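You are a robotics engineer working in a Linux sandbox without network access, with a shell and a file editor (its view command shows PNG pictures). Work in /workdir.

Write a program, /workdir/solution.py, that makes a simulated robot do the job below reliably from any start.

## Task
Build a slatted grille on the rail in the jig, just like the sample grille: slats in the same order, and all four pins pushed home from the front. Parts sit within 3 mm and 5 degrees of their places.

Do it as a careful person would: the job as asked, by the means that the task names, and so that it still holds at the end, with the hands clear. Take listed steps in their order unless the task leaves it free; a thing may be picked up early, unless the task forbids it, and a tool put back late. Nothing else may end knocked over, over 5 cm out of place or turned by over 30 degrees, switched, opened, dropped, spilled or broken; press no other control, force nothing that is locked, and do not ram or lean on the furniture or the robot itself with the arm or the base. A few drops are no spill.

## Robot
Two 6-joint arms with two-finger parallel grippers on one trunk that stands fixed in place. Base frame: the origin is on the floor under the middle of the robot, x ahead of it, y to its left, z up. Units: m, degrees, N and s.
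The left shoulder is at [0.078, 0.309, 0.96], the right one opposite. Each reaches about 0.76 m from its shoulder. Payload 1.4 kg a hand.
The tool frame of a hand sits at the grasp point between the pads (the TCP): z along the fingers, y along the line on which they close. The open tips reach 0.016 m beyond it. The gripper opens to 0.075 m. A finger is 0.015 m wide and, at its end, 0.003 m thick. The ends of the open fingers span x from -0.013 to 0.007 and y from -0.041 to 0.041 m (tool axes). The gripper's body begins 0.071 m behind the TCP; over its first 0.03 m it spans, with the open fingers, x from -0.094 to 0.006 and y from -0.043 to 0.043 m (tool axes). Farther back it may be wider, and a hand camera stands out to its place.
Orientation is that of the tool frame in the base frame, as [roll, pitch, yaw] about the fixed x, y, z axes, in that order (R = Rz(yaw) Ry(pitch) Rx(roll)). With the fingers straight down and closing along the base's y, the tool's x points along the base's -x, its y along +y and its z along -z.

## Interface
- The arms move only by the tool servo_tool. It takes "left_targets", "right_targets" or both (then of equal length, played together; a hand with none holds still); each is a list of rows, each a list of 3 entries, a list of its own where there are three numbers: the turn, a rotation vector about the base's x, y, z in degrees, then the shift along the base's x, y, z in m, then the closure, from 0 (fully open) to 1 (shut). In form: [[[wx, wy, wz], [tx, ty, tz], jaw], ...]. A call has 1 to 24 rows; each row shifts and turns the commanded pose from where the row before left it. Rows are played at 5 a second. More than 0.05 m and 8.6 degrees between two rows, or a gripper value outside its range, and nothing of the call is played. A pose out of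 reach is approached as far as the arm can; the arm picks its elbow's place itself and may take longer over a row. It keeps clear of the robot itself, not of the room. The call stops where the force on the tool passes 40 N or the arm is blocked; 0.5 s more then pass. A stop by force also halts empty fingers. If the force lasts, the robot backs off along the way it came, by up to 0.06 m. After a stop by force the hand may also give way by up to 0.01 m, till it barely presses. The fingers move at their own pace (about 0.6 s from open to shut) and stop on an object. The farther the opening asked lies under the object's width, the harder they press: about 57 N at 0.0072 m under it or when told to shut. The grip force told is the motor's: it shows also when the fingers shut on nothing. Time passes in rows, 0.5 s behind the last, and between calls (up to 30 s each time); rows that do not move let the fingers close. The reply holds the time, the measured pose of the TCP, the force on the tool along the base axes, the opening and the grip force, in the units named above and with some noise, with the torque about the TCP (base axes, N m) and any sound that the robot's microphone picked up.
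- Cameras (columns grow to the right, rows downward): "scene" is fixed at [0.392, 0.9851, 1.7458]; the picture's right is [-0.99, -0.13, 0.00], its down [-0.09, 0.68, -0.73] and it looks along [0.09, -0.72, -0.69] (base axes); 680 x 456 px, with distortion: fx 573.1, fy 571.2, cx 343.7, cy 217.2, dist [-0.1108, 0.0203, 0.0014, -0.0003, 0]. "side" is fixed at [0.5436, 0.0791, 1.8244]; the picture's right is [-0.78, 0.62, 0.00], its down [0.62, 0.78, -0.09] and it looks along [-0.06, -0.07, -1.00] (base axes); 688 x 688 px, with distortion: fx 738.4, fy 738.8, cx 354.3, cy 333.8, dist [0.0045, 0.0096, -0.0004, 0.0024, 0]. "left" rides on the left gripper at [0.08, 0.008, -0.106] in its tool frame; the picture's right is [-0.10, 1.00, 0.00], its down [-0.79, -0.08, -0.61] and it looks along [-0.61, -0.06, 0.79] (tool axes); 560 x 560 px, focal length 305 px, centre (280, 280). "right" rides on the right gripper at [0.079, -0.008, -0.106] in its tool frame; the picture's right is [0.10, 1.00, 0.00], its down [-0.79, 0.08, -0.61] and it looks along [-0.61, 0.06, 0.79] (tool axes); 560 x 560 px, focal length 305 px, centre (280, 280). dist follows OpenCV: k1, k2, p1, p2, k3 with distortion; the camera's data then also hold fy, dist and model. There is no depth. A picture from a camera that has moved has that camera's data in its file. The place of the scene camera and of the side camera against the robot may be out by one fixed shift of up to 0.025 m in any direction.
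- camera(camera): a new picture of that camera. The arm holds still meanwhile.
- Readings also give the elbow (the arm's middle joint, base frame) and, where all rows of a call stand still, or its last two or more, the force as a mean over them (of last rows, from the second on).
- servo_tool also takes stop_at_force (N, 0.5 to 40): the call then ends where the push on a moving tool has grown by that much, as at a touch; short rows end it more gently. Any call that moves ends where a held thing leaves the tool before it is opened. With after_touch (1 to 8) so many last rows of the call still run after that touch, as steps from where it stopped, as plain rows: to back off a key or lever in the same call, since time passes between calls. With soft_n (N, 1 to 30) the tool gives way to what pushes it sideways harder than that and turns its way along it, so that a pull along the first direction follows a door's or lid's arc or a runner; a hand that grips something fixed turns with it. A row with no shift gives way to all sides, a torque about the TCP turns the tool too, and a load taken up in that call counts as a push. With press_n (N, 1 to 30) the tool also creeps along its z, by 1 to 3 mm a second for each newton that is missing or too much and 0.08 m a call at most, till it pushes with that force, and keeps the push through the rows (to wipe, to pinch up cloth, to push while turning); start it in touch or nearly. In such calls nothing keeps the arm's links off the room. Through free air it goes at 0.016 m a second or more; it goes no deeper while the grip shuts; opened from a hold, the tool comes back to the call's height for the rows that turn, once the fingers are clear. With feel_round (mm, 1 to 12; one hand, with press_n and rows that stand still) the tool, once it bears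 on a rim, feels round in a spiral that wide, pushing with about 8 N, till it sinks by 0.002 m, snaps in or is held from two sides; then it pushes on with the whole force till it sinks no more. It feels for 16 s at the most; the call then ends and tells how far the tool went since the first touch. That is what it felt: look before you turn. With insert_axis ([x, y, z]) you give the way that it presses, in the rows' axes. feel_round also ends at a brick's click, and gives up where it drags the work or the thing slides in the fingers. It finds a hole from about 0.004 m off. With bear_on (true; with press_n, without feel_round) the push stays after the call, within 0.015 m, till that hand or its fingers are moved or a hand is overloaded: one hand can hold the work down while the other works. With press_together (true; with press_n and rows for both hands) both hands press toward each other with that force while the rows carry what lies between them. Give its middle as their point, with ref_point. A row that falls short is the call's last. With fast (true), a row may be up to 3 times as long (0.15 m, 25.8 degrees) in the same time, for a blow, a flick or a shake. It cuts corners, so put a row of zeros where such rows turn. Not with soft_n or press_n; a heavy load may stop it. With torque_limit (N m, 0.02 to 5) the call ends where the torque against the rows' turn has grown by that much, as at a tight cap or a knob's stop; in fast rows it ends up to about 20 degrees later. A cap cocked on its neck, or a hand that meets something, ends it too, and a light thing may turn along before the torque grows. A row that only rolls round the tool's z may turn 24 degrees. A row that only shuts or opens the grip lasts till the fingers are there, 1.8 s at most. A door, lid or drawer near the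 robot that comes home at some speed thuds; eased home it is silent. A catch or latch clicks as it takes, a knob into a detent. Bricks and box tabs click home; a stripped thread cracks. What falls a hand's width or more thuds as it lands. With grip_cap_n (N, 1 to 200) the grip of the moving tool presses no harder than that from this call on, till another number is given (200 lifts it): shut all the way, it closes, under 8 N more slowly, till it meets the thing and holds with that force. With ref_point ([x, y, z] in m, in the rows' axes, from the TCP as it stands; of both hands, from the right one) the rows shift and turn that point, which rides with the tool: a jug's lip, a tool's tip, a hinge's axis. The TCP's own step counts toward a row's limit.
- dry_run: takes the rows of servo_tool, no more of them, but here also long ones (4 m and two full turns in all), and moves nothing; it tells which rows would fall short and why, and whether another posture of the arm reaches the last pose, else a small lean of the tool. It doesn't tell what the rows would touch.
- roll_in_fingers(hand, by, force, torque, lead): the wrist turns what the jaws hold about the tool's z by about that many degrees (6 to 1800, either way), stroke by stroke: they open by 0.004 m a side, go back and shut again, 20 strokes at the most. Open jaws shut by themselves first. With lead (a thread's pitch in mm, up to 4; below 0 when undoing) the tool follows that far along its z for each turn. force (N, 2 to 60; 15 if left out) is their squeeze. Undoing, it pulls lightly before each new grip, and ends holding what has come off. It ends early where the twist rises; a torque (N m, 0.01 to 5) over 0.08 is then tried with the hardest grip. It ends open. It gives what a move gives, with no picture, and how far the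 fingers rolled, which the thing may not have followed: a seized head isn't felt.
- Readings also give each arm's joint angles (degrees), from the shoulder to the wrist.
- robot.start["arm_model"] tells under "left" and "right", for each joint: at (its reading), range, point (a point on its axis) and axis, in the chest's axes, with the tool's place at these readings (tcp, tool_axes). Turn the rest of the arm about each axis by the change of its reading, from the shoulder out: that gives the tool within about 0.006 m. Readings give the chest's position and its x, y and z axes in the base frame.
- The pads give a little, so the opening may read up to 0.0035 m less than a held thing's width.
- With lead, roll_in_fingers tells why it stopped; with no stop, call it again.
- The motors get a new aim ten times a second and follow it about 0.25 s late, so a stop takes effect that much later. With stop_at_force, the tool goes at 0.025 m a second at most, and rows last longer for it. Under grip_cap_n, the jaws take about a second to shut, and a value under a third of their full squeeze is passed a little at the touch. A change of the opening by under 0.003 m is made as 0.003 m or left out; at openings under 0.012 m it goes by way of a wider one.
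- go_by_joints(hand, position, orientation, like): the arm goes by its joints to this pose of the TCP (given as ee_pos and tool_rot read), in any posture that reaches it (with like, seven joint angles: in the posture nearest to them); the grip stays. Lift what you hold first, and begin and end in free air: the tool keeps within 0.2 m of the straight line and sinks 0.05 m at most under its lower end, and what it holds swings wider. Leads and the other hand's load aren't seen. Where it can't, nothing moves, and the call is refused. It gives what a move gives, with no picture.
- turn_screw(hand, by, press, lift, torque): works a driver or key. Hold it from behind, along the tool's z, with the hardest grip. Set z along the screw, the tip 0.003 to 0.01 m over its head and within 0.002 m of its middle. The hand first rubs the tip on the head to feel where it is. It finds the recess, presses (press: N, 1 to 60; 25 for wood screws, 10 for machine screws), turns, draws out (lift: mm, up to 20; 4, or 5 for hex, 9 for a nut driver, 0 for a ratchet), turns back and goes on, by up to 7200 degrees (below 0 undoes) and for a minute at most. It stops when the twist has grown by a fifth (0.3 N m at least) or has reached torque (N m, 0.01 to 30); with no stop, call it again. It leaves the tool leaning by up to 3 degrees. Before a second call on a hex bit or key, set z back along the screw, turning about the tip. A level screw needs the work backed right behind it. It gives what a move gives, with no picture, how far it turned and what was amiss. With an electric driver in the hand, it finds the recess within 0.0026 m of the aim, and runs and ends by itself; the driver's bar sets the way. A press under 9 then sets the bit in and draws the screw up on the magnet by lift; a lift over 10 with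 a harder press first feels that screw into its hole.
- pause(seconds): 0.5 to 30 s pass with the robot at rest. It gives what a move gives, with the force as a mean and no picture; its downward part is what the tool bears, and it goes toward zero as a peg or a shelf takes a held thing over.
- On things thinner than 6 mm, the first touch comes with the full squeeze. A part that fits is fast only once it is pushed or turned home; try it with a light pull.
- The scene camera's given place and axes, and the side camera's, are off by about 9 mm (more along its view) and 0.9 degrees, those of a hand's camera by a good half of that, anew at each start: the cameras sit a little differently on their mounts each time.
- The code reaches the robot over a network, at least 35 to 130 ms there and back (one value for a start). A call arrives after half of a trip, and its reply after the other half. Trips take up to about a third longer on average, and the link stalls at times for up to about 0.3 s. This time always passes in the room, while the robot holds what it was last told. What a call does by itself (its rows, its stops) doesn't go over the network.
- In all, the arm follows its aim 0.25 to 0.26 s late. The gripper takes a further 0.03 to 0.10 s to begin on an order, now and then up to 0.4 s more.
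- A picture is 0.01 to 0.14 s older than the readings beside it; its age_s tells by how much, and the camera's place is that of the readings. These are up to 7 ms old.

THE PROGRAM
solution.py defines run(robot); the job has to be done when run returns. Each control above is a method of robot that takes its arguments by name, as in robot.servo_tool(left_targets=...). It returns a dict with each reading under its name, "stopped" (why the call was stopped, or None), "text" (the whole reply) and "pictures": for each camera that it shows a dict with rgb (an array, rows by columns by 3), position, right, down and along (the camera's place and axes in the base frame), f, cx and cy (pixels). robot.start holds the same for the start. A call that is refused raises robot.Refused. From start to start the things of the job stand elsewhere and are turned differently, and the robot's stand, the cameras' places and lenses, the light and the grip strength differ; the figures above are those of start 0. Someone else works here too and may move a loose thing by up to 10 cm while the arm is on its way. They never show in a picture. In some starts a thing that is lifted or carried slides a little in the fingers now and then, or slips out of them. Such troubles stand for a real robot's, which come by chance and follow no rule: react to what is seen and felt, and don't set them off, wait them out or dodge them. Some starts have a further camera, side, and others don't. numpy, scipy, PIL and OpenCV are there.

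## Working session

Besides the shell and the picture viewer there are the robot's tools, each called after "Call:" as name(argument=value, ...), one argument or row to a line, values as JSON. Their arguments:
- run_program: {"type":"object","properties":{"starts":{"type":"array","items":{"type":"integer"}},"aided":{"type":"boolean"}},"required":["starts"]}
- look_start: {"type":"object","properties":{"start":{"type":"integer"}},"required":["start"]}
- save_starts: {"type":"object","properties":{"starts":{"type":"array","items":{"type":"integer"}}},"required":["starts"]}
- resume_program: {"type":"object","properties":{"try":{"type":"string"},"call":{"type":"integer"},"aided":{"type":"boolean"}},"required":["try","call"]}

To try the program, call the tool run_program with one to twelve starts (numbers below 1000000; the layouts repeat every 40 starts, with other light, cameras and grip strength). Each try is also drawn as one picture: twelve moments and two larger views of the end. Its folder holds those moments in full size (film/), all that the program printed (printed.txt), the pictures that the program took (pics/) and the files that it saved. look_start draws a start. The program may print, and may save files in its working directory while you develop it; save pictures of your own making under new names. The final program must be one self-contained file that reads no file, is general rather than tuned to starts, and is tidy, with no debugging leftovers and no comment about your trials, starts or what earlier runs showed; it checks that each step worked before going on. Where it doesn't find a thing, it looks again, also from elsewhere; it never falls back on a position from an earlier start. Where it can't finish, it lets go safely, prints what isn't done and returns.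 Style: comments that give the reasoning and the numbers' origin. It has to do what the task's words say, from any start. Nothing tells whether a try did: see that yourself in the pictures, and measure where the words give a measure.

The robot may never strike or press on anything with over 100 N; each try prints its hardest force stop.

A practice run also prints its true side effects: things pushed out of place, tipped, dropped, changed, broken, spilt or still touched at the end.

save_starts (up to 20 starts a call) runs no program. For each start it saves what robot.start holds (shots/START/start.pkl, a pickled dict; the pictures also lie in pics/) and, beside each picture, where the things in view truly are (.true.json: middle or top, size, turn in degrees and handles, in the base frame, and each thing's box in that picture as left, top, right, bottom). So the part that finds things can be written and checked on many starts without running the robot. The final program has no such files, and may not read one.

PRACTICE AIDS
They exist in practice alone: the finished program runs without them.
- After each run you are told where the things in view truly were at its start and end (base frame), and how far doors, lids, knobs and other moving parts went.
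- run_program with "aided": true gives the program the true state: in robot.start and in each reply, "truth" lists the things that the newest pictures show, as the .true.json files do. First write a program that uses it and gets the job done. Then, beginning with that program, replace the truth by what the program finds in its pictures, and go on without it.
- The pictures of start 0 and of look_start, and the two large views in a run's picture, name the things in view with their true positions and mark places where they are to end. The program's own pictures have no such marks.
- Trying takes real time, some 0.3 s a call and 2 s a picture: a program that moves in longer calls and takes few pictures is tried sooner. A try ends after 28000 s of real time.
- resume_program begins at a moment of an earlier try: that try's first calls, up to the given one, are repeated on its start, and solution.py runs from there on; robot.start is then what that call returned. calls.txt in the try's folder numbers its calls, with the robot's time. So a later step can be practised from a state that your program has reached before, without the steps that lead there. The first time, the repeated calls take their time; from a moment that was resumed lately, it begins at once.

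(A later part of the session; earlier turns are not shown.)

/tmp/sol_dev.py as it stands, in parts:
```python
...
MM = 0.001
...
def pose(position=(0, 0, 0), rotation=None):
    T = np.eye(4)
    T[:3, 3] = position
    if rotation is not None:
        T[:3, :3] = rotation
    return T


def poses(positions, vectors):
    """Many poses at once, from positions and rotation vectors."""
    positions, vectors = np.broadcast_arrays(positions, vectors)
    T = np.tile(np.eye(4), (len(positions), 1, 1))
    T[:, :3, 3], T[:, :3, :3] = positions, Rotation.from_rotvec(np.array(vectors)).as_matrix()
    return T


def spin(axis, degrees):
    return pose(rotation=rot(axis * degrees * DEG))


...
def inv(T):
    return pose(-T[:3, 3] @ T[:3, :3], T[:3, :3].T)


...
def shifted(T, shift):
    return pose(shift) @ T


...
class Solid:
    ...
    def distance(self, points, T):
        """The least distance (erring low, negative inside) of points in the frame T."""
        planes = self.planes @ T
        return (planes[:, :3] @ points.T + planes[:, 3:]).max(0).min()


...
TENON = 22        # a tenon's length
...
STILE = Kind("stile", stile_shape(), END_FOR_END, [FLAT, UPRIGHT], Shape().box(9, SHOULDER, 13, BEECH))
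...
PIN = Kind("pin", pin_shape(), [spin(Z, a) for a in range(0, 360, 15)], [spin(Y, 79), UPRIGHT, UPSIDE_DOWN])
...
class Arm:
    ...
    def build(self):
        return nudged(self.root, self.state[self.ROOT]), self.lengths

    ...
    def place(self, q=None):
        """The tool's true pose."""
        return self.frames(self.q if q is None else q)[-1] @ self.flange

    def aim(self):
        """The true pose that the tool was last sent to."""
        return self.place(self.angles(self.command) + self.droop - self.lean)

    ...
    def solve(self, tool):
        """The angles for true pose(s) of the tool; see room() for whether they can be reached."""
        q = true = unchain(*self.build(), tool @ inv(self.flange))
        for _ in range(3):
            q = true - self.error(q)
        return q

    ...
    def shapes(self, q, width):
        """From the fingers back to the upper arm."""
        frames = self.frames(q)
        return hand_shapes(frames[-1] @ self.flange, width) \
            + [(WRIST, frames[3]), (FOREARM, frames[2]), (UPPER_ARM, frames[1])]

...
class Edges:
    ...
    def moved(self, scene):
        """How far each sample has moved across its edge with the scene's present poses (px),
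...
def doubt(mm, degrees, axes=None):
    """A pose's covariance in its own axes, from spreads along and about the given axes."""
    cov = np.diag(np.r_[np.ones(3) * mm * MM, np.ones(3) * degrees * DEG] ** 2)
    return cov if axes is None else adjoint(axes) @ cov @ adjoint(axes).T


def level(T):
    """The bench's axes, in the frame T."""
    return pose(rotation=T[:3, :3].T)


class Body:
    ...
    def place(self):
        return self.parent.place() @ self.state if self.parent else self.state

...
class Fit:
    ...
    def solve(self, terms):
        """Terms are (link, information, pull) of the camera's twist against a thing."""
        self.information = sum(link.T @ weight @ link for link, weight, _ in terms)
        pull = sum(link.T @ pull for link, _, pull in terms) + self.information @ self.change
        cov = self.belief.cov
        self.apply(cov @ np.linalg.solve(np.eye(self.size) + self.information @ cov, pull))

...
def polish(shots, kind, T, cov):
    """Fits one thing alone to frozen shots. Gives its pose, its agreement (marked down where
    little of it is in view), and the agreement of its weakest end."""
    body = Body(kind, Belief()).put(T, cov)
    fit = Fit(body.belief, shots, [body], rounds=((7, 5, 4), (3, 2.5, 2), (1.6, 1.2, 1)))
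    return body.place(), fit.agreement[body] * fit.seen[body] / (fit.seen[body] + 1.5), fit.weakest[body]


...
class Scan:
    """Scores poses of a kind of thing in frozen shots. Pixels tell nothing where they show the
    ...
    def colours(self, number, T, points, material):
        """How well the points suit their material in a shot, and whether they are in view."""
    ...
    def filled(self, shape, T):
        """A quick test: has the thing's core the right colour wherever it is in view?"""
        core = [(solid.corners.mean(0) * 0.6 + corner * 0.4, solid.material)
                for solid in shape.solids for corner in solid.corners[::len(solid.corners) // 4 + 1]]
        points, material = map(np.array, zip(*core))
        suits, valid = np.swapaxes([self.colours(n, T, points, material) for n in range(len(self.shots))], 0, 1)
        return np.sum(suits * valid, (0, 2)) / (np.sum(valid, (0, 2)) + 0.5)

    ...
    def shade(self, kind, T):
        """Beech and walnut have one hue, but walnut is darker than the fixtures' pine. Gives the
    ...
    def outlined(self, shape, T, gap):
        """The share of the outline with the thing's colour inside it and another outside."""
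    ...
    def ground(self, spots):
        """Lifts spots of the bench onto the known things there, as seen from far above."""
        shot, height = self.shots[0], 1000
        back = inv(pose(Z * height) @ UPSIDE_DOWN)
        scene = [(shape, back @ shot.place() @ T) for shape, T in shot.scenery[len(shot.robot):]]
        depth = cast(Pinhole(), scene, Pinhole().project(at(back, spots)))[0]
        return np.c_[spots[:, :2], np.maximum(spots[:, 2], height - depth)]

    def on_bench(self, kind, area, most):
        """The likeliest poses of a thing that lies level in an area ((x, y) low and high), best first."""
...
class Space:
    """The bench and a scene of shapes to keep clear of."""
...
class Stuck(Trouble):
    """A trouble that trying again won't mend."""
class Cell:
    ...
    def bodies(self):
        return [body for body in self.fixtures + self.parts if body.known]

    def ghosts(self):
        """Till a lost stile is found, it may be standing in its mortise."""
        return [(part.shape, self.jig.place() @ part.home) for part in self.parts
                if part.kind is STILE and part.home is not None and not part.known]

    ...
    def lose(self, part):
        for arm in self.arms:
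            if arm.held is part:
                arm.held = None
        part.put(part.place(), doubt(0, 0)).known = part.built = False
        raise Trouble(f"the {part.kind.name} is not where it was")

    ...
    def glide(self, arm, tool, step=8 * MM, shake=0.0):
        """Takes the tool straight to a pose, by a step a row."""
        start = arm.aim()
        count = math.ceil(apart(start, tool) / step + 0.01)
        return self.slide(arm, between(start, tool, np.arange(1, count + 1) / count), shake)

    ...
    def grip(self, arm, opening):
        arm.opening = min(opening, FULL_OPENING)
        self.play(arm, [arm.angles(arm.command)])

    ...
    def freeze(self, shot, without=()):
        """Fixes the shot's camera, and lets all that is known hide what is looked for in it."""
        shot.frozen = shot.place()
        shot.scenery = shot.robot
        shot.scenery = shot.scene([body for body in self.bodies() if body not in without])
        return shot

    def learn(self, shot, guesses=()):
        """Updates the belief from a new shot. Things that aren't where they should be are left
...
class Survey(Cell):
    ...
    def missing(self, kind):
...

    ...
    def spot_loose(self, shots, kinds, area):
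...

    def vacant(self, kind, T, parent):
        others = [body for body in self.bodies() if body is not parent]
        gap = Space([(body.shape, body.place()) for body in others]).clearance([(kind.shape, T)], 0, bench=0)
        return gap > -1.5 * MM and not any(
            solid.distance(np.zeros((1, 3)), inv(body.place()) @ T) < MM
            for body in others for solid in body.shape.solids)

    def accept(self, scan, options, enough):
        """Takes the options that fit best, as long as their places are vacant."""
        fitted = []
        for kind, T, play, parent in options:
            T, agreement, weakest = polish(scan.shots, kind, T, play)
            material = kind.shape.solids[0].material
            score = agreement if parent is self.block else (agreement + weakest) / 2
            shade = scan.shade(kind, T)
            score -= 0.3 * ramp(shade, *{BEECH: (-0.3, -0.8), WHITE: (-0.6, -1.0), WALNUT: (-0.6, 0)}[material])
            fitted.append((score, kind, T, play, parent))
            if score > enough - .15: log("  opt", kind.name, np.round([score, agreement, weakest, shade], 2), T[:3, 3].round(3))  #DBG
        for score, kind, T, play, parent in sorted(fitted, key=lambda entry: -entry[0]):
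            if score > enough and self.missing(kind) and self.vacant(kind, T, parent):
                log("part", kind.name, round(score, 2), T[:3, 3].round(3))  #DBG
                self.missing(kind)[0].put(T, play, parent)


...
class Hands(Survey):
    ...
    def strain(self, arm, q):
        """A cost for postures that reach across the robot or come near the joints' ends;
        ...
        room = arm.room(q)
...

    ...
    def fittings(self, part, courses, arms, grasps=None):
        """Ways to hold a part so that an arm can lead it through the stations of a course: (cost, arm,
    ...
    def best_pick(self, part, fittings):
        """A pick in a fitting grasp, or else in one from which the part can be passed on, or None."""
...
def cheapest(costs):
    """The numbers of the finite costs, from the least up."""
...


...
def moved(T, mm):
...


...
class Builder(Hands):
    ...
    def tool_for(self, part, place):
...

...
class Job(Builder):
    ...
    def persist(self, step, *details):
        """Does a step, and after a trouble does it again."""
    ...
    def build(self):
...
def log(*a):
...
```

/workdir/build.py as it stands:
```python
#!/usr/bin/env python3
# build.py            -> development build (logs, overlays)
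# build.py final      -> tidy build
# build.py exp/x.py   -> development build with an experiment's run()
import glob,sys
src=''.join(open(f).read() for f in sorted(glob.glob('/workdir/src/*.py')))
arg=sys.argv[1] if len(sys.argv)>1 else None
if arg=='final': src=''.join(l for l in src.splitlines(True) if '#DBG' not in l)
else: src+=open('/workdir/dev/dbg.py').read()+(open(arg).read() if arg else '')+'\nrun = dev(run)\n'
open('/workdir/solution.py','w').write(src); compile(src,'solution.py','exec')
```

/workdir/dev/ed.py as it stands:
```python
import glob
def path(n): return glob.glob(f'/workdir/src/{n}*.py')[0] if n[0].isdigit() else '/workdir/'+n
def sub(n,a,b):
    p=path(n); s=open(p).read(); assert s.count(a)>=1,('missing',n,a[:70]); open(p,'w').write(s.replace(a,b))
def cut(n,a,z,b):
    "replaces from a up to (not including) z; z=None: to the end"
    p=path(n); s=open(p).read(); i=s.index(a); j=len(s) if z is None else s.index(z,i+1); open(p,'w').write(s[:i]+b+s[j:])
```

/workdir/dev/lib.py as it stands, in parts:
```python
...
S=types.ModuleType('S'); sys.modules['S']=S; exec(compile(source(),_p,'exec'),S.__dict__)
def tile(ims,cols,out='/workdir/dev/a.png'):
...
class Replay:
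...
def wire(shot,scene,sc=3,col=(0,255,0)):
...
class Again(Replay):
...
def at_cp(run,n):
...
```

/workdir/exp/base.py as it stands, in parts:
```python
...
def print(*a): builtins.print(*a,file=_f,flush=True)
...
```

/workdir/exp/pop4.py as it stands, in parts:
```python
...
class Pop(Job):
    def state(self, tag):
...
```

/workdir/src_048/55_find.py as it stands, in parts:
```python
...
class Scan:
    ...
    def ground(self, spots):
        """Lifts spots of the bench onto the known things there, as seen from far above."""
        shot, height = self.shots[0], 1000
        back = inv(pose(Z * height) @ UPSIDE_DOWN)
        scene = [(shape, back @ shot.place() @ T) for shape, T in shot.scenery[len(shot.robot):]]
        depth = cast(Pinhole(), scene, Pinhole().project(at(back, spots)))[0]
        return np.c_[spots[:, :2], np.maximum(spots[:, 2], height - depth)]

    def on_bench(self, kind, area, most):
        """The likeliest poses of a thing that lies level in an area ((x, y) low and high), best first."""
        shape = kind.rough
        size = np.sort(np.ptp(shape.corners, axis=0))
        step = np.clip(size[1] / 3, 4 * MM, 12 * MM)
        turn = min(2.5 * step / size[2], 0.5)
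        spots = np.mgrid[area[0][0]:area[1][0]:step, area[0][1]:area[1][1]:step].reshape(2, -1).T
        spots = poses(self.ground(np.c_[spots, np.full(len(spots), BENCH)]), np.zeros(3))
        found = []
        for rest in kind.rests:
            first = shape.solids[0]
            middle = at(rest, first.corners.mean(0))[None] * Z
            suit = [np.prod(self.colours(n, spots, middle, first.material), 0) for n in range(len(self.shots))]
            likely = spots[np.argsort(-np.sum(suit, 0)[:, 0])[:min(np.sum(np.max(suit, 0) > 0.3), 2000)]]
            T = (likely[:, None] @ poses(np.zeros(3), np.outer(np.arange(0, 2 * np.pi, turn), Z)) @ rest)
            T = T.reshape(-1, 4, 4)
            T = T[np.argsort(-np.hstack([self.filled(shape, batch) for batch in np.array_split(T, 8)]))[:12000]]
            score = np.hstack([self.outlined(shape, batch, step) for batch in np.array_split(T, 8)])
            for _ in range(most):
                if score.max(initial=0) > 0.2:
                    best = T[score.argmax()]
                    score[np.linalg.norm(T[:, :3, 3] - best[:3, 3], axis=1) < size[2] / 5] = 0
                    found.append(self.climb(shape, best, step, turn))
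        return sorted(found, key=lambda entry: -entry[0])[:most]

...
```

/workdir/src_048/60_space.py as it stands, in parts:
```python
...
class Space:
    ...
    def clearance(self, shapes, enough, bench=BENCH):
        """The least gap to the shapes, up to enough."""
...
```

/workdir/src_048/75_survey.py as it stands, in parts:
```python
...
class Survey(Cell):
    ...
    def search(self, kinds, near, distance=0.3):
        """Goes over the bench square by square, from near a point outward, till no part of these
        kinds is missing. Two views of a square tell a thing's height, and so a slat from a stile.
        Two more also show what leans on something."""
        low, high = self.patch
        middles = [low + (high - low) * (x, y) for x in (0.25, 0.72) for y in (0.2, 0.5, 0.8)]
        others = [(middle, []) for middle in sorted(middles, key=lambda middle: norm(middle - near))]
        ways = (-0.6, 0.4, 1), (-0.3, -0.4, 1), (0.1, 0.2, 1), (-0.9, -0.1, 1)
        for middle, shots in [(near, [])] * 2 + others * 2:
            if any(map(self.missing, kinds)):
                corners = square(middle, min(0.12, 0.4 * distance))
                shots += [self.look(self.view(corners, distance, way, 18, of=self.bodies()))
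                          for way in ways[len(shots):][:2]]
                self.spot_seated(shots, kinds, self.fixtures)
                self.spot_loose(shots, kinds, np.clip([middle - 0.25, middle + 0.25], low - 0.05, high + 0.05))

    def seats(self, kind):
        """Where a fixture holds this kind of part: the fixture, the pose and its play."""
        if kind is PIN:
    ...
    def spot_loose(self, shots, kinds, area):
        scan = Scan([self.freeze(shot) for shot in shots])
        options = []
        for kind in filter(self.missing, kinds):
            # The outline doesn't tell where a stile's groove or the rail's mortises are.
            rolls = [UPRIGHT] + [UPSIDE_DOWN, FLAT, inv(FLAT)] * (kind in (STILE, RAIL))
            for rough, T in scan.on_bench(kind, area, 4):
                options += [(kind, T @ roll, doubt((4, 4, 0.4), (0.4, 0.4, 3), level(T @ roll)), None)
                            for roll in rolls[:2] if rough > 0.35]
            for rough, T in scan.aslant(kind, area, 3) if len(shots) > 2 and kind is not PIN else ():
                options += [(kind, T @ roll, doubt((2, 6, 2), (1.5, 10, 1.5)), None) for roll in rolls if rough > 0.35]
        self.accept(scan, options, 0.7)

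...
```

```bash
cd /workdir; cat > dev/ledge.py <<'E'
from lib import *
np.set_printoptions(precision=3,suppress=True)
job=at_cp('051_start381',66); R=Replay('051_start381'); job.robot=R
pin=[p for p in job.parts if p.kind is S.PIN and p.home is not None][0]; pin.known=False; pin.parent=None
for a in job.arms: a.held=None
shots=[job.learn(s) for s in R.shots(job,66,74)]
near=pin.place()[:2,3]; J=job.jig.place()
scan=S.Scan([job.freeze(s) for s in shots])
print([(round(r,2),(S.inv(J)@T)[:3,3]) for r,T in scan.on_bench(S.PIN,np.array([near-.25,near+.25]),4)])
T=J@S.pose((-0.027,0.086,0.04))@S.spin(S.Z,180+5)@S.PIN.rests[0]
T,a,w=S.polish(scan.shots,S.PIN,T,S.doubt((4,4,.4),(.4,.4,3),S.level(T))); print((S.inv(J)@T)[:3],a,w,scan.shade(S.PIN,T),job.vacant(S.PIN,T,None))
print('outl',scan.outlined(S.PIN.shape,T[None],0.004),'filled',scan.filled(S.PIN.shape,T[None]), scan.ground(T[None,:3,3]*(1,1,0)+(0,0,.74)))
print([scan.colours(n,T[None],np.array([[0,0,.0045]]),S.WALNUT) for n in range(4)])
tile([np.uint8(255*s.suits[S.WALNUT][::-1,::-1]) for s in shots],2)
E
./py dev/ledge.py 2>&1 | cut -c1-400
```

```text
[(np.float64(0.53), array([0.127, 0.279, 0.006])), (np.float64(0.53), array([-0.039,  0.334,  0.017])), (np.float64(0.53), array([-0.039,  0.334,  0.017])), (np.float64(0.52), array([0.081, 0.247, 0.028]))]
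[[-0.185  0.012 -0.983 -0.027]
 [-0.002 -1.    -0.012  0.088]
 [-0.983 -0.     0.185  0.047]] 0.8658084269974726 0.8689300628474748 -0.65052557 True
outl [0.557] filled [0.985] [[0.415 0.056 0.74 ]]
[(array([[1.]], dtype=float32), array([[ True]])), (array([[1.]], dtype=float32), array([[ True]])), (array([[1.]], dtype=float32), array([[ True]])), (array([[1.]], dtype=float32), array([[ True]]))]
```

```bash
cd /workdir; grep -n "^def cast" -B22 -A36 src/*.py | cut -d- -f3- | cut -c1-130; grep -n "def freeze" -A16 src/*.py | cut -d- -f3-; grep -n "class Shot" -A50 src/*.py | cut -d- -f3-
```

```text
        wood = np.max([ramp(chroma, 0.18, 0.33), ramp(rgb[..., 0] - rgb[..., 2], 22, 42),
                       ramp(light, 225, 250) * ramp(r - b, 0.02, 0.1)], 0)
        red = wood * ramp(hue, 0, 15) * ramp(hue, 56, 46)
        around = cv2.medianBlur(light.astype(np.uint8), 51) + 1.0
        suits = np.ones((8,) + hue.shape, np.float32)
        suits[BEECH] = np.maximum(red, wood * ramp(light, 245, 254)) * ramp(light, 25, 60)
        suits[PINE] = wood * ramp(hue, 44, 54) * ramp(hue, 105, 90)
        suits[WHITE] = ramp(chroma, 0.3, 0.17) * ramp(rgb[..., 0] - rgb[..., 2], 42, 22) \
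            * (ramp(light, 45, 90) + ramp(light / around, 1.05, 1.35)) / 2
        suits[WALNUT] = ramp(r - b, 0.08, 0.3) * ramp(hue, 60, 48) * ramp(light, 240, 170)
        suits[BLUE] = ramp(b - r, 0.0, 0.25)
        suits[ROBOT] = ramp(chroma, 0.45, 0.25)
        return suits

    def holds(self, pixels, margin=0):
        return np.all((pixels >= margin) & (pixels <= self.size - 1 - margin), axis=-1)

    def suit(self, material, pixels):
        u, v = np.moveaxis(np.clip(np.rint(pixels), 0, self.size - 1).astype(int), -1, 0)
        return self.suits[material, v, u]


src/40_vision.py:68:def cast(picture, scene, pixels):
    """Depth, material, face normal and number of the nearest shape behind each pixel.
    The scene is a list of (shape, pose in the camera's frame)."""
    rays = picture.rays(pixels)
    depth = np.full(len(rays), np.inf)
    material, owner = np.zeros(len(rays), int), np.full(len(rays), -1)
    normal = np.zeros((len(rays), 3))
    u, v = pixels.T

    def within(points, among):
        if points[:, 2].max() < 0.01:
            return among[:0]
        if points[:, 2].min() < 0.01:
            return among
        seen = picture.project(points)
        (u0, v0), (u1, v1) = seen.min(0), seen.max(0)
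        return among[(u[among] >= u0) & (u[among] <= u1) & (v[among] >= v0) & (v[among] <= v1)]

    for number, (shape, T) in enumerate(scene):
        near = within(at(T, shape.corners), np.arange(len(rays)))
        for solid in shape.solids if len(near) else ():
            i = within(at(T, solid.corners), near)
            if not len(i):
                continue
            faces = solid.planes[:, :3] @ T[:3, :3].T
            slope = rays[i] @ faces.T
            reach = (faces @ T[:3, 3] - solid.planes[:, 3]) / np.where(slope == 0, 1e-12, slope)
            enter = np.where(slope < 0, reach, -np.inf)
            face, first = enter.argmax(1), enter.max(1)
            hit = (first < np.where(slope >= 0, reach, np.inf).min(1)) & (first > 0) & (first < depth[i])
            i = i[hit]
            depth[i], normal[i] = first[hit], faces[face[hit]]
            material[i], owner[i] = solid.material, number
    return depth, material, normal, owner


class Edges:
src/70_cell.py:193:    def freeze(self, shot, without=()):
        """Fixes the shot's camera, and lets all that is known hide what is looked for in it."""
        shot.frozen = shot.place()
        shot.scenery = shot.robot
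        shot.scenery = shot.scene([body for body in self.bodies() if body not in without])
        return shot

    def learn(self, shot, guesses=()):
        """Updates the belief from a new shot. Things that aren't where they should be are left
        out, and shot.agreement tells which those are."""
        shot.frozen, shot.agreement, shot.seen = None, {}, {}
        things, amiss = [Finger(shot.arm, side) for side in (1, -1)] + self.bodies(), []
        if not shot.arm.sighted:
            self.sight_fingers(shot, things[:2])
        guesses = self.get_bearings(shot, things, dict(guesses))
        while things:
            shot.scenery = shot.robot[2:]
src/50_belief.py:92:class Shot(Picture):
    """A picture with its camera's pose, which follows the arm's state until it is frozen."""

    def __init__(self, data, arm):
        super().__init__(data)
        self.arm, self.frozen = arm, None
        self.scenery = []  # what hides things, in the camera's frame

    def place(self):
        return self.arm.place() @ self.arm.lens() if self.frozen is None else self.frozen

    def derivative(self, size):
        if self.frozen is not None:
            return np.zeros((6, size))
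        full = adjoint(inv(self.arm.lens())) @ self.arm.derivative(size)
        full[:, self.arm.index[Arm.MOUNT]] = np.eye(6)
        full[:3, self.arm.index[Arm.JITTER, :3]] = np.eye(3)
        return full

    def scene(self, things):
        back = inv(self.place())
        return [(thing.shape, back @ thing.place()) for thing in things] + self.scenery

    def links(self, things, size):
        """For each thing, the camera's twist against it by each unknown."""
        camera = self.derivative(size)
        return [camera - adjoint(T) @ thing.derivative(size) for thing, (_, T) in zip(things, self.scene(things))]


class Fit:
    """Moves a belief's members until the edges of the given things lie on those in the shots.
    Pairings are loose at first and tighten to a pixel. Then either keep() or undo()."""

    ROUNDS = ((12, 9, 7, 5), (4, 3, 2.2), (1.6, 1.2, 1, 1))  # px
    NOISE = 0.8  # px, the scatter of single samples

    def __init__(self, belief, shots, things, guesses=(), rounds=ROUNDS):
        self.belief, self.things = belief, things
        self.prior = [member.state for member in belief.members]
        self.size = len(belief.cov)
        self.change, self.information = np.zeros(self.size), np.zeros_like(belief.cov)
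        for _ in range(3 if guesses else 0):
            self.start_from(shots[0], guesses)
        widest = np.inf
        for spreads in rounds:
            if widest > spreads[-1] or spreads is rounds[-1]:
                edges = [self.sample(shot, spreads[0]) for shot in shots]
                widest = max(found.spread.max(initial=1) for found in edges)
                for spread in spreads:
                    if spread <= max(widest, spreads[-1]):
                        self.step(shots, edges, spread)
```

```bash
cd /workdir; sed -n 1,48p src/40_vision.py; cat dev/dry.py | head -30
```

```text
# ----------------------------------------------------------------------------
# Pictures: where a shape's edges should be, and where the picture has them
# ----------------------------------------------------------------------------

def ramp(value, zero, one):
    return np.clip((value - zero) / (one - zero), 0, 1)


class Pinhole:
    f, centre = 1.0, np.zeros(2)

    def project(self, points):
        return points[..., :2] / np.maximum(points[..., 2:], 1e-4) * self.f + self.centre

    def rays(self, pixels):
        return np.c_[(pixels - self.centre) / self.f, np.ones(len(pixels))]


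class Picture(Pinhole):
    """A hand camera's picture, with how well each pixel suits each material."""

    def __init__(self, data):
        self.f = data["f"]
        self.centre = np.array([data["cx"], data["cy"]]) - 0.5  # pixel centres at whole numbers
        raw = np.asarray(data["rgb"], np.float32)
        self.size = np.array(raw.shape[1::-1])
        self.rgb = cv2.GaussianBlur(raw, (0, 0), 0.6)
        self.soft = cv2.GaussianBlur(raw, (0, 0), 1.0)
        self.suits = self.classify(self.soft)

    @staticmethod
    def classify(rgb):
        """Ratios of the channels hardly change with the light. In the plane of log(R/G) and
        log(G/B), beech and walnut lie at about 35 degrees and the fixtures' pine at 65."""
        light = rgb.max(-1)
        some = rgb[::6, ::6].reshape(-1, 3) + 4
        tint = some / some[:, 1:2]
        greys = tint[np.argsort(np.ptp(tint, axis=1))[:len(tint) // 2]]  # hand, bench and floor
        rgb = rgb / np.median(greys, 0)
        r, g, b = np.moveaxis(np.log(rgb + 4), -1, 0)
        hue = np.degrees(np.arctan2(g - b, r - g))
        chroma = np.hypot(g - b, r - g)
        # Bright faces go pale, and at last white.
        wood = np.max([ramp(chroma, 0.18, 0.33), ramp(rgb[..., 0] - rgb[..., 2], 22, 42),
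                       ramp(light, 225, 250) * ramp(r - b, 0.02, 0.1)], 0)
        red = wood * ramp(hue, 0, 15) * ramp(hue, 56, 46)
# plans the whole job on the true layouts with a perfect robot and no pictures
from lib import *
from S import *
import summ,time
class Bot:
    Refused=RuntimeError
    def __init__(s,n): s.start=pickle.load(open(f'/workdir/shots/{n}/start.pkl','rb'))
class Seen(dict):
    def __missing__(s,k): return 1.
class Dry(S.Job):
    rows=0
    def seek(s,part,touch,*a,**k): s.lead(part,touch)
    def sink(s,part,place,*a): s.lead(part,place)
    def thread(s,part,touch,*a): s.lead(part,moved(touch,13*X))
    def shoot(s,arm): return arm
    def learn(s,arm): return s.look(arm)
    def confirm(s,*a): return 1.
    def find_again(s,part):
        part.known=True; log('FOUND')
    def play(s,arm,postures):
        if not arm.held: arm.width=arm.opening
        arm.q=np.array(postures[-1]); arm.command=arm.as_read(arm.q); s.rows+=len(postures)+4; return True
    def look(s,arm): sh=types.SimpleNamespace(agreement=Seen(),seen=Seen(),arm=arm); s.rows+=10; return sh
    def clasp(s,arm,part):
        T=inv(arm.place())@part.place(); g=s.grip
        s.grip=lambda a,o:g(a,norm(girth(part.kind,inv(T)))-MM); r=super().clasp(arm,part); del s.grip; return r
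def make(n):
    c=Dry(Bot(n)); th=summ.truth(n); b=min(t['centre'] for t in th if t['name']=='white slat'); o=np.array([b[0],b[1]+.27,.74]); d=doubt(0,0)
    for f,p in zip(c.fixtures,[(.19,0,0),(.39,.2,0),(.095,.27,0),(.095,-.27,0),(.265,.27,0)]): f.put(pose(o+p),d)
    c.sample.state=c.sample.state@spin(Z,-12)
```

```bash
cd /workdir; cat > /tmp/e.py <<'E'
from ed import *
sub('55','''shot.scenery[len(shot.robot):]]''','''shot.scenery[:-len(shot.robot)]]''')
sub('75','''                self.spot_loose(shots, kinds, np.clip([middle - 0.25, middle + 0.25], low - 0.05, high + 0.05))
''','''                self.spot_loose(shots, kinds, np.clip([middle - 0.25, middle + 0.25], low - 0.05, high + 0.05))
                if len(shots) == len(ways):
                    shots.clear()  # each takes 18 MB
''')
E
PYTHONPATH=dev:/tmp:. python3 /tmp/e.py; ./py dev/ledge.py 2>&1 | cut -c1-400 | head -1; cat > dev/pd.py <<'E'
from lib import *
from S import *
np.set_printoptions(precision=3,suppress=True)
for run,n in (('051_start4',67),('051_start129',129)):
    job=at_cp(run,n); arm=[a for a in job.arms if a.held][0]; part=arm.held; self=job
    count=400
    spots = poses(self.random.uniform((-0.19, -0.1, 3 * MM), (-0.07, 0.1, 3 * MM), (count, 3)), np.outer(self.random.uniform(-np.pi, np.pi, count), Z))
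    rests=[pose(17 * MM * Z), *PIN.rests[0] @ PIN.same]
    places = np.vstack([self.jig.place() @ spots @ rest for rest in rests])
    tools = places @ inv(part.state)
    postures = arm.solve(np.stack([tools, shifted(tools, Z * self.HOVER)], 1))
    space = self.space(arm, alone=True)
    costs = self.strain(arm, postures).max(1) + 3 * tools[:, 2, 2]
    print(len(cheapest(costs)),arm.width, part.state[:3,3])
    for i in cheapest(costs)[:8]:
        *shapes, _ = arm.shapes(postures[i, 0], arm.width + self.SPARE)
        print(tools[i,:3,2],places[i,:3,3],space.clearance(shapes[:2], 0.02, bench=0),space.clearance([(part.shape, places[i])], 0.02, bench=0),space.clearance(shapes[2:], 0.01))
E
./py dev/pd.py; grep -n "def clearance" -A26 src/60_space.py | head -50
```

```text
[(np.float64(0.53), array([0.127, 0.279, 0.006])), (np.float64(0.53), array([0.127, 0.279, 0.006])), (np.float64(0.53), array([-0.039,  0.334,  0.017])), (np.float64(0.52), array([-0.027,  0.088,  0.046]))]
1726 0.0116 [-0.002 -0.     0.009]
[-0.158 -0.099 -0.982] [0.302 0.119 0.749] 0.01132676796801993 0.02 -0.008787393445360225
[-0.066 -0.266 -0.962] [0.355 0.118 0.749] -0.010635856231050358 0.02 -0.01418233219119154
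[-0.146 -0.116 -0.982] [0.354 0.085 0.749] -0.00724991900128355 0.02 -0.014071217294903321
[-0.178 -0.056 -0.982] [0.287 0.117 0.749] 0.006418264658997808 0.012700093772952281 -0.010436223813534332
[-0.055 -0.268 -0.962] [0.351 0.093 0.749] -0.009532599206127826 0.02 -0.013728874507304256
[-0.012 -0.273 -0.962] [0.337 0.079 0.749] -0.005435570238425794 0.006594346811941442 -0.005579037272402207
[-0.171 -0.074 -0.982] [0.303 0.089 0.749] 0.00347680517840554 0.00961989218439259 -0.004008638868920347
[-0.06  -0.267 -0.962] [0.3   0.103 0.749] 0.012382346336119801 0.009164541455713129 0.0037624945244500163
1570 0.0112 [ 0.006 -0.002  0.007]
[ 0.347 -0.265 -0.9  ] [0.433 0.115 0.749] -0.0026423920904264323 -0.0018061503994611268 0.01
[ 0.196 -0.39  -0.9  ] [0.45  0.097 0.749] -0.0009217167377233819 0.008149956305361215 0.01
[ 0.432 -0.063 -0.9  ] [0.452 0.108 0.749] 0.003369566075867969 0.003243679033817941 0.006017744900268001
[ 0.125 -0.418 -0.9  ] [0.429 0.088 0.749] -0.006978368877959376 -0.00567706381092387 0.01
[ 0.233 -0.369 -0.9  ] [0.406 0.115 0.749] -0.0022525299735854432 -0.008645342654972505 0.01
[ 0.413 -0.141 -0.9  ] [0.452 0.098 0.749] 0.0029317863151872986 0.002407406246614077 -0.00037186340863315515
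[ 0.161 -0.406 -0.9  ] [0.405 0.099 0.749] -0.004604735070716401 -0.004946118590858258 0.01
[ 0.309 -0.308 -0.9  ] [0.465 0.087 0.749] -0.002414567200182044 0.013181224742754311 0.01
19:    def clearance(self, shapes, enough, bench=BENCH):
20-        """The least gap to the shapes, up to enough."""
21-        least = enough
22-        for shape, T in shapes:
23-            corners = at(T, shape.corners)
24-            least = min(least, corners[:, 2].min() - bench)
25-            for solid in shape.solids if len(self.near(corners, least)) else ():
26-                for i in self.near(at(T, solid.corners), least):
27-                    other, back = self.solids[i]
28-                    relative = back @ T
29-                    least = min(least, other.distance(solid.probes, relative),
30-                                solid.distance(other.probes, inv(relative)))
31-            if least < -5 * MM:
32-                break
33-        return least
34-
35-
36-class Route:
37-    """A path for one arm in joint space: straight if that is free, else by two random trees
38-    that grow toward each other (RRT-Connect), shortened afterwards."""
39-
40-    MARGIN = 16 * MM  # the moving arm strays from its path by up to a centimetre
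41-
42-    def __init__(self, arm, space, start, goal, front, random):
43-        self.arm, self.space, self.front, self.random = arm, space, front, random
44-        self.ends = [(q, self.gap(q)) for q in (start, goal)]
45-        self.growth = 0.08
```

```bash
cd /workdir; cat > /tmp/e.py <<'E'
from ed import *
sub('55','''axis=1) < size[2] / 5] = 0''','''axis=1) < max(size[2] / 5, 0.012)] = 0''')
sub('75','''scan.on_bench(kind, area, 4):''','''scan.on_bench(kind, area, 8 if kind is PIN else 4):''')
E
PYTHONPATH=dev:/tmp:. python3 /tmp/e.py; ./py dev/ledge.py 2>&1 | cut -c1-400 | head -1; grep -E "TROUBLE|opt stile|part stile|CHECK" runs/048_start399/out.txt | cut -c1-120 | sed -n 1,200p | awk '/TROUBLE/{f=1} f' | head -30
```

```text
[(np.float64(0.53), array([0.127, 0.279, 0.006])), (np.float64(0.53), array([-0.039,  0.334,  0.017])), (np.float64(0.52), array([-0.027,  0.088,  0.046])), (np.float64(0.49), array([ 0.128, -0.162,  0.017]))]
[128] TROUBLE the stile is not where it was advance>undisturbed>proud>lose
[128] CHECKPOINT trouble
[138]   opt stile [0.78 0.85 0.7  0.52] [0.534 0.119 0.884]
[147]   opt stile [ 0.59  0.9   0.4  -0.4 ] [0.827 0.258 0.749]
[147]   opt stile [ 0.66  0.82  0.61 -0.4 ] [0.832 0.258 0.753]
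[168]   opt stile [0.64 0.89 0.4  0.07] [0.534 0.119 0.884]
[168]   opt stile [0.59 0.78 0.4  0.05] [0.535 0.138 0.87 ]
[168]   opt stile [0.6  0.79 0.4  0.05] [0.535 0.136 0.872]
[168]   opt stile [0.59 0.78 0.4  0.04] [0.537 0.152 0.858]
[176]   opt stile [0.75 0.88 0.62 0.32] [0.538 0.117 0.882]
[208]   opt stile [0.72 0.84 0.6  0.15] [0.532 0.12  0.886]
[208]   opt stile [0.59 0.67 0.52 0.15] [0.539 0.114 0.881]
[237]   opt stile [0.84 0.92 0.76 0.17] [0.534 0.119 0.884]
[250]   opt stile [0.59 0.78 0.4  0.35] [0.556 0.114 0.869]
[262] TROUBLE the stile is not where it was add>see_home>proud>lose
[262] CHECKPOINT trouble
[270]   opt stile [0.69 0.7  0.67 0.23] [0.533 0.122 0.886]
[270]   opt stile [0.73 0.77 0.7  0.24] [0.533 0.122 0.885]
[299]   opt stile [0.66 0.71 0.61 0.2 ] [0.535 0.118 0.883]
[299]   opt stile [0.63 0.69 0.57 0.09] [0.535 0.119 0.884]
[299]   opt stile [0.75 0.76 0.75 0.1 ] [0.534 0.118 0.884]
[299]   opt stile [0.63 0.67 0.59 0.1 ] [0.535 0.119 0.884]
[304]   opt stile [0.84 0.88 0.8  0.2 ] [0.533 0.119 0.885]
[304]   opt stile [0.83 0.88 0.78 0.2 ] [0.533 0.119 0.885]
[304]   opt stile [0.58 0.64 0.53 0.01] [0.534 0.119 0.884]
[308]   opt stile [0.69 0.72 0.66 0.36] [0.535 0.118 0.883]
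[308]   opt stile [0.86 0.9  0.82 0.37] [0.534 0.118 0.884]
[308]   opt stile [0.65 0.67 0.63 0.37] [0.533 0.118 0.885]
[308]   opt stile [0.58 0.62 0.54 0.36] [0.537 0.119 0.885]
[340]   opt stile [0.7  0.88 0.51 0.14] [0.534 0.119 0.885]
```

```bash
cd /workdir; cat > dev/lean.py <<'E'
from lib import *
from S import *
np.set_printoptions(precision=3,suppress=True)
job=at_cp('048_start399',128); R=Replay('048_start399'); job.robot=R
st=job.missing(STILE)[0]
shots=[job.learn(s) for s in R.shots(job,128,138)][-4:]
near=st.place()[:2,3]; J=job.jig.place()
old=job.vacant
def vac(kind,T,parent):
    print((inv(J)@T)[:3].round(3).tolist(),[(b.kind.name,round(g*1000,1)) for b in job.bodies() if (g:=Space([(b.shape,b.place())]).clearance([(kind.shape,T)],0.005,bench=0))<0.005]); return True
job.vacant=vac
job.spot_loose(shots,[STILE],np.array([near-.25,near+.25]))
print(st.known)
ims=[]
for s in shots:
    s.raw=s.rgb; ims.append(cv2.resize(wire(s,[(st.shape,inv(s.place())@st.place())],2)[::-1,::-1],(700,700)))
tile(ims,2)
side=1; touch=moved(st.home,Z*TENON)
fit=job.fittings(st,{0:[moved(touch,(0,-18,14)),touch,st.home]},job.arms)
b=job.best_pick(st,fit); print(b and (b[0],b[1].name,b[3][0].round(2)))
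E
./py dev/lean.py
```

```text
[[0.998, -0.054, -0.028, -0.005], [-0.059, -0.78, -0.623, 0.006], [0.012, 0.624, -0.782, 0.145]] [('jig', np.float64(-8.1)), ('stile', np.float64(1.3))]
True
(np.float64(0.9704996529364631), 'left', array([[-0.31,  0.  ,  0.95, -0.01],
       [-0.95, -0.  , -0.31,  0.  ],
       [-0.  , -1.  , -0.  , -0.  ],
       [ 0.  ,  0.  ,  0.  ,  1.  ]]))
```

View /workdir/dev/a.png

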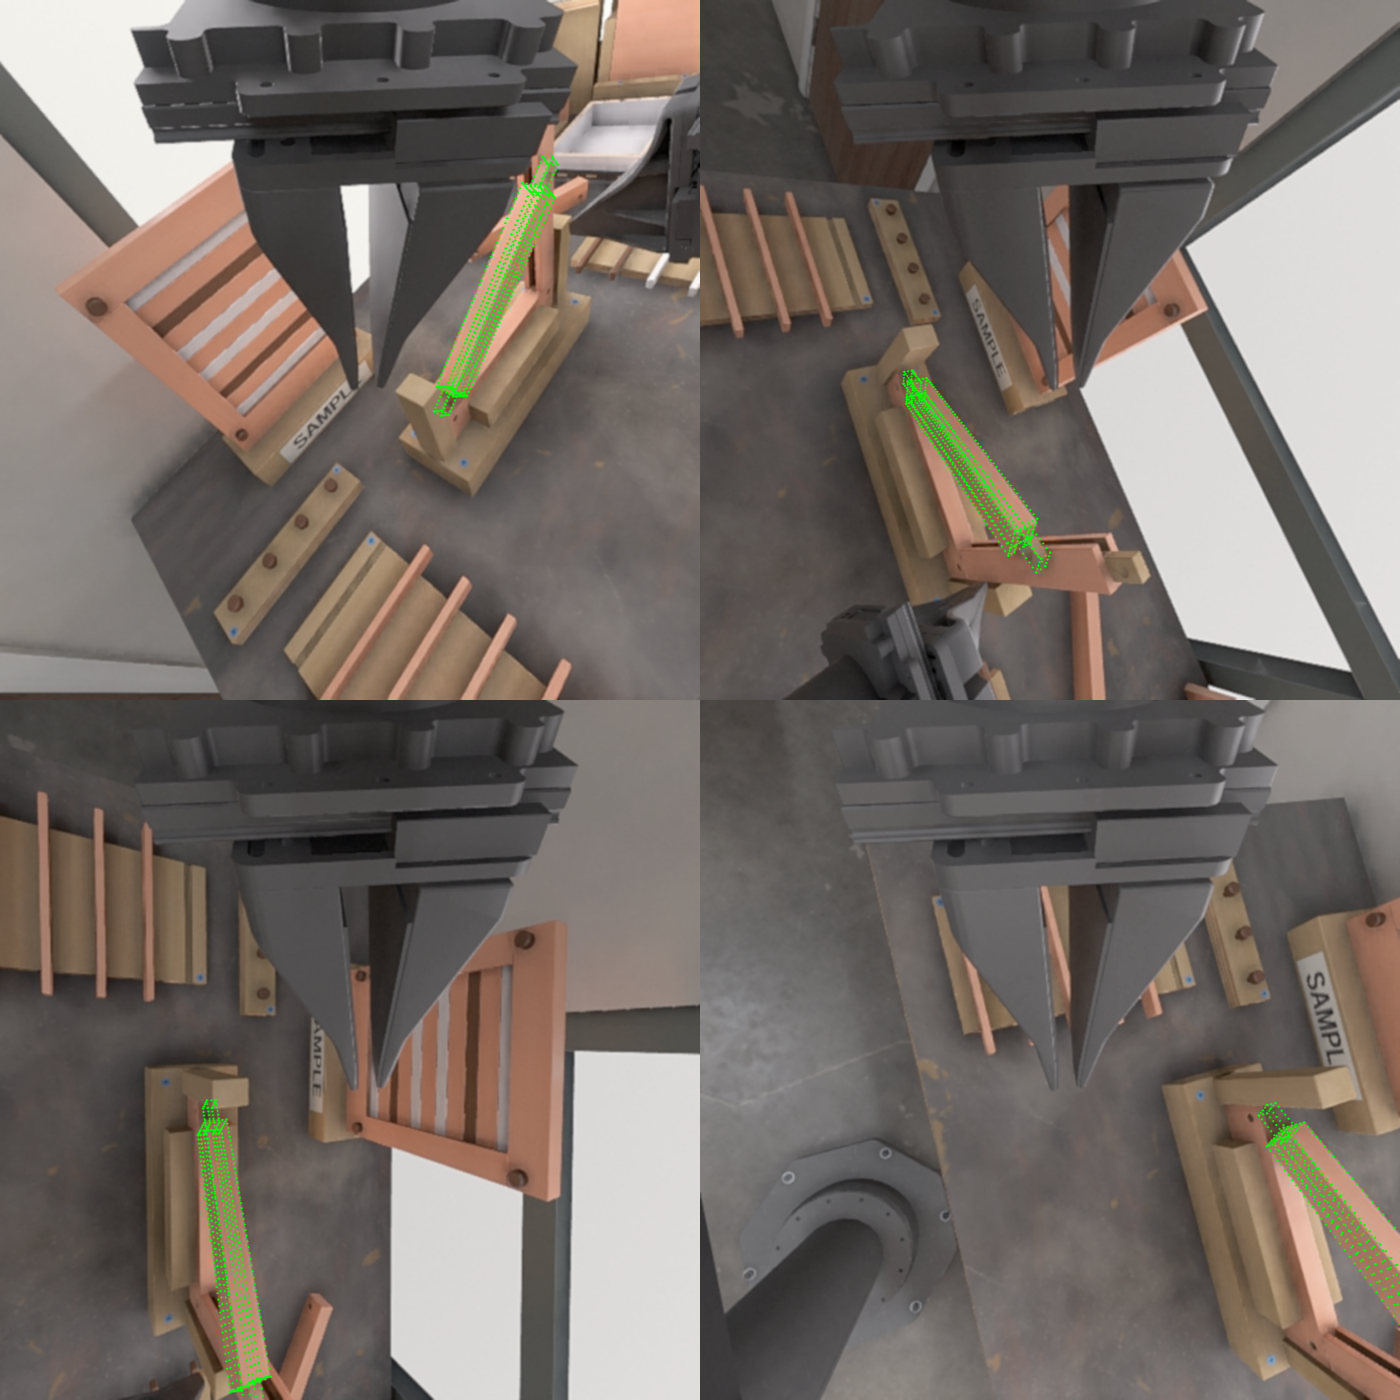

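```bash
cd /workdir; grep -n "vacant" src/*.py; cat > /tmp/e.py <<'E'
from ed import *
cut('75','    def vacant(self, kind, T, parent):','    def accept(self, scan','''    def vacant(self, kind, T, parent):
        """Tells whether a part has room there. A fallen stile's tenon may still be in its mortise."""
        others = [(body.shape, body.place()) for body in self.bodies() if body is not parent]
        return Space(others).clearance([(kind.rough, T)], 0, bench=0) > -2 * MM and not any(
            solid.distance(np.zeros((1, 3)), inv(place) @ T) < MM
            for shape, place in others + self.ghosts() for solid in shape.solids)

''')
E
PYTHONPATH=dev:/tmp:. python3 /tmp/e.py; sed -i 's/; return True$/; print(old(kind,T,parent)); return True/' dev/lean.py; ./py dev/lean.py | head -2 | cut -c1-200; cat > dev/resurvey.py <<'E'
from lib import *
run=sys.argv[1]; R=Again(run); job=S.Job(R)
class Stop(Exception): pass
def stop(order): raise Stop
job.assemble=stop
try: job.build()
except Stop: print(run,'survey done at',S.CALLS[0],'missing',[p.kind.name for p in job.parts if not p.known])
except Exception as e: print(run,'diverged',S.CALLS[0],repr(e)[:80])
E
for r in 048_start322 048_start388 048_start356 048_start375; do grep -m1 "CHECKPOINT survey" runs/$r/out.txt; timeout 250 ./py dev/resurvey.py $r & [ $r = 048_start388 ] && wait; done; wait
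```

```text
src/75_survey.py:153:                if fixture in fixtures and rough.max() > 0.2 and self.vacant(kind, T[8], fixture):
src/75_survey.py:170:    def vacant(self, kind, T, parent):
src/75_survey.py:178:        """Takes the options that fit best, as long as their places are vacant."""
src/75_survey.py:189:            if score > enough and self.missing(kind) and self.vacant(kind, T, parent):
[[0.998, -0.054, -0.028, -0.005], [-0.059, -0.78, -0.623, 0.006], [0.012, 0.624, -0.782, 0.145]] [('jig', np.float64(-8.1)), ('stile', np.float64(1.3))]
True
[58] CHECKPOINT survey
[48] CHECKPOINT survey
048_start388 survey done at 48 missing []
048_start322 survey done at 58 missing []
[50] CHECKPOINT survey
[45] CHECKPOINT survey
048_start356 survey done at 50 missing []
048_start375 survey done at 45 missing []
```

```bash
cd /workdir; cat > exp/pins2.py <<'E'

class Pins(Job):
    dropped = ()
    def thread(self, pin, touch, mouth):
        key = tuple(mouth.round())
        if key in self.dropped: log('RECOVERED'); print('ok', end=' '); return Job.thread(self, pin, touch, mouth)
        self.dropped += (key,); arm = pin.parent
        place = moved(touch, (self.random.uniform(-18, -2), self.random.uniform(-2, 2), self.random.uniform(-2, 6)))
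        self.glide(arm, self.tool_for(pin, place), 5 * MM); log('DROPPED', (place[:3, 3] / MM).round())
        arm.held = None; self.grip(arm, 0.03); self.glide(arm, moved(arm.aim(), -25 * X)); arm.held = pin; self.grip(arm, 0)
        self.lose(pin)
    def search(self, *a):
        Job.search(self, *a)
        for p in self.parts:
            if p.kind is PIN and p.known and p.parent is None: log('LIES', (inv(self.jig.place()) @ p.place())[:3, 2:].T.round(3).tolist())
        if CALLS[0] > 1500: raise Stuck('too long')
def main(robot):
    job = Pins(robot)
    try: job.build(); print('built')
    except Trouble as t: print('T', t)
    job.persist(job.clear_away)
run = main
E
./build.py exp/pins2.py; cp -r src src_052; rm -rf runs/0[0-2]* runs/03[0-5]*; du -sh runs
```

```text
7.8G	runs
```

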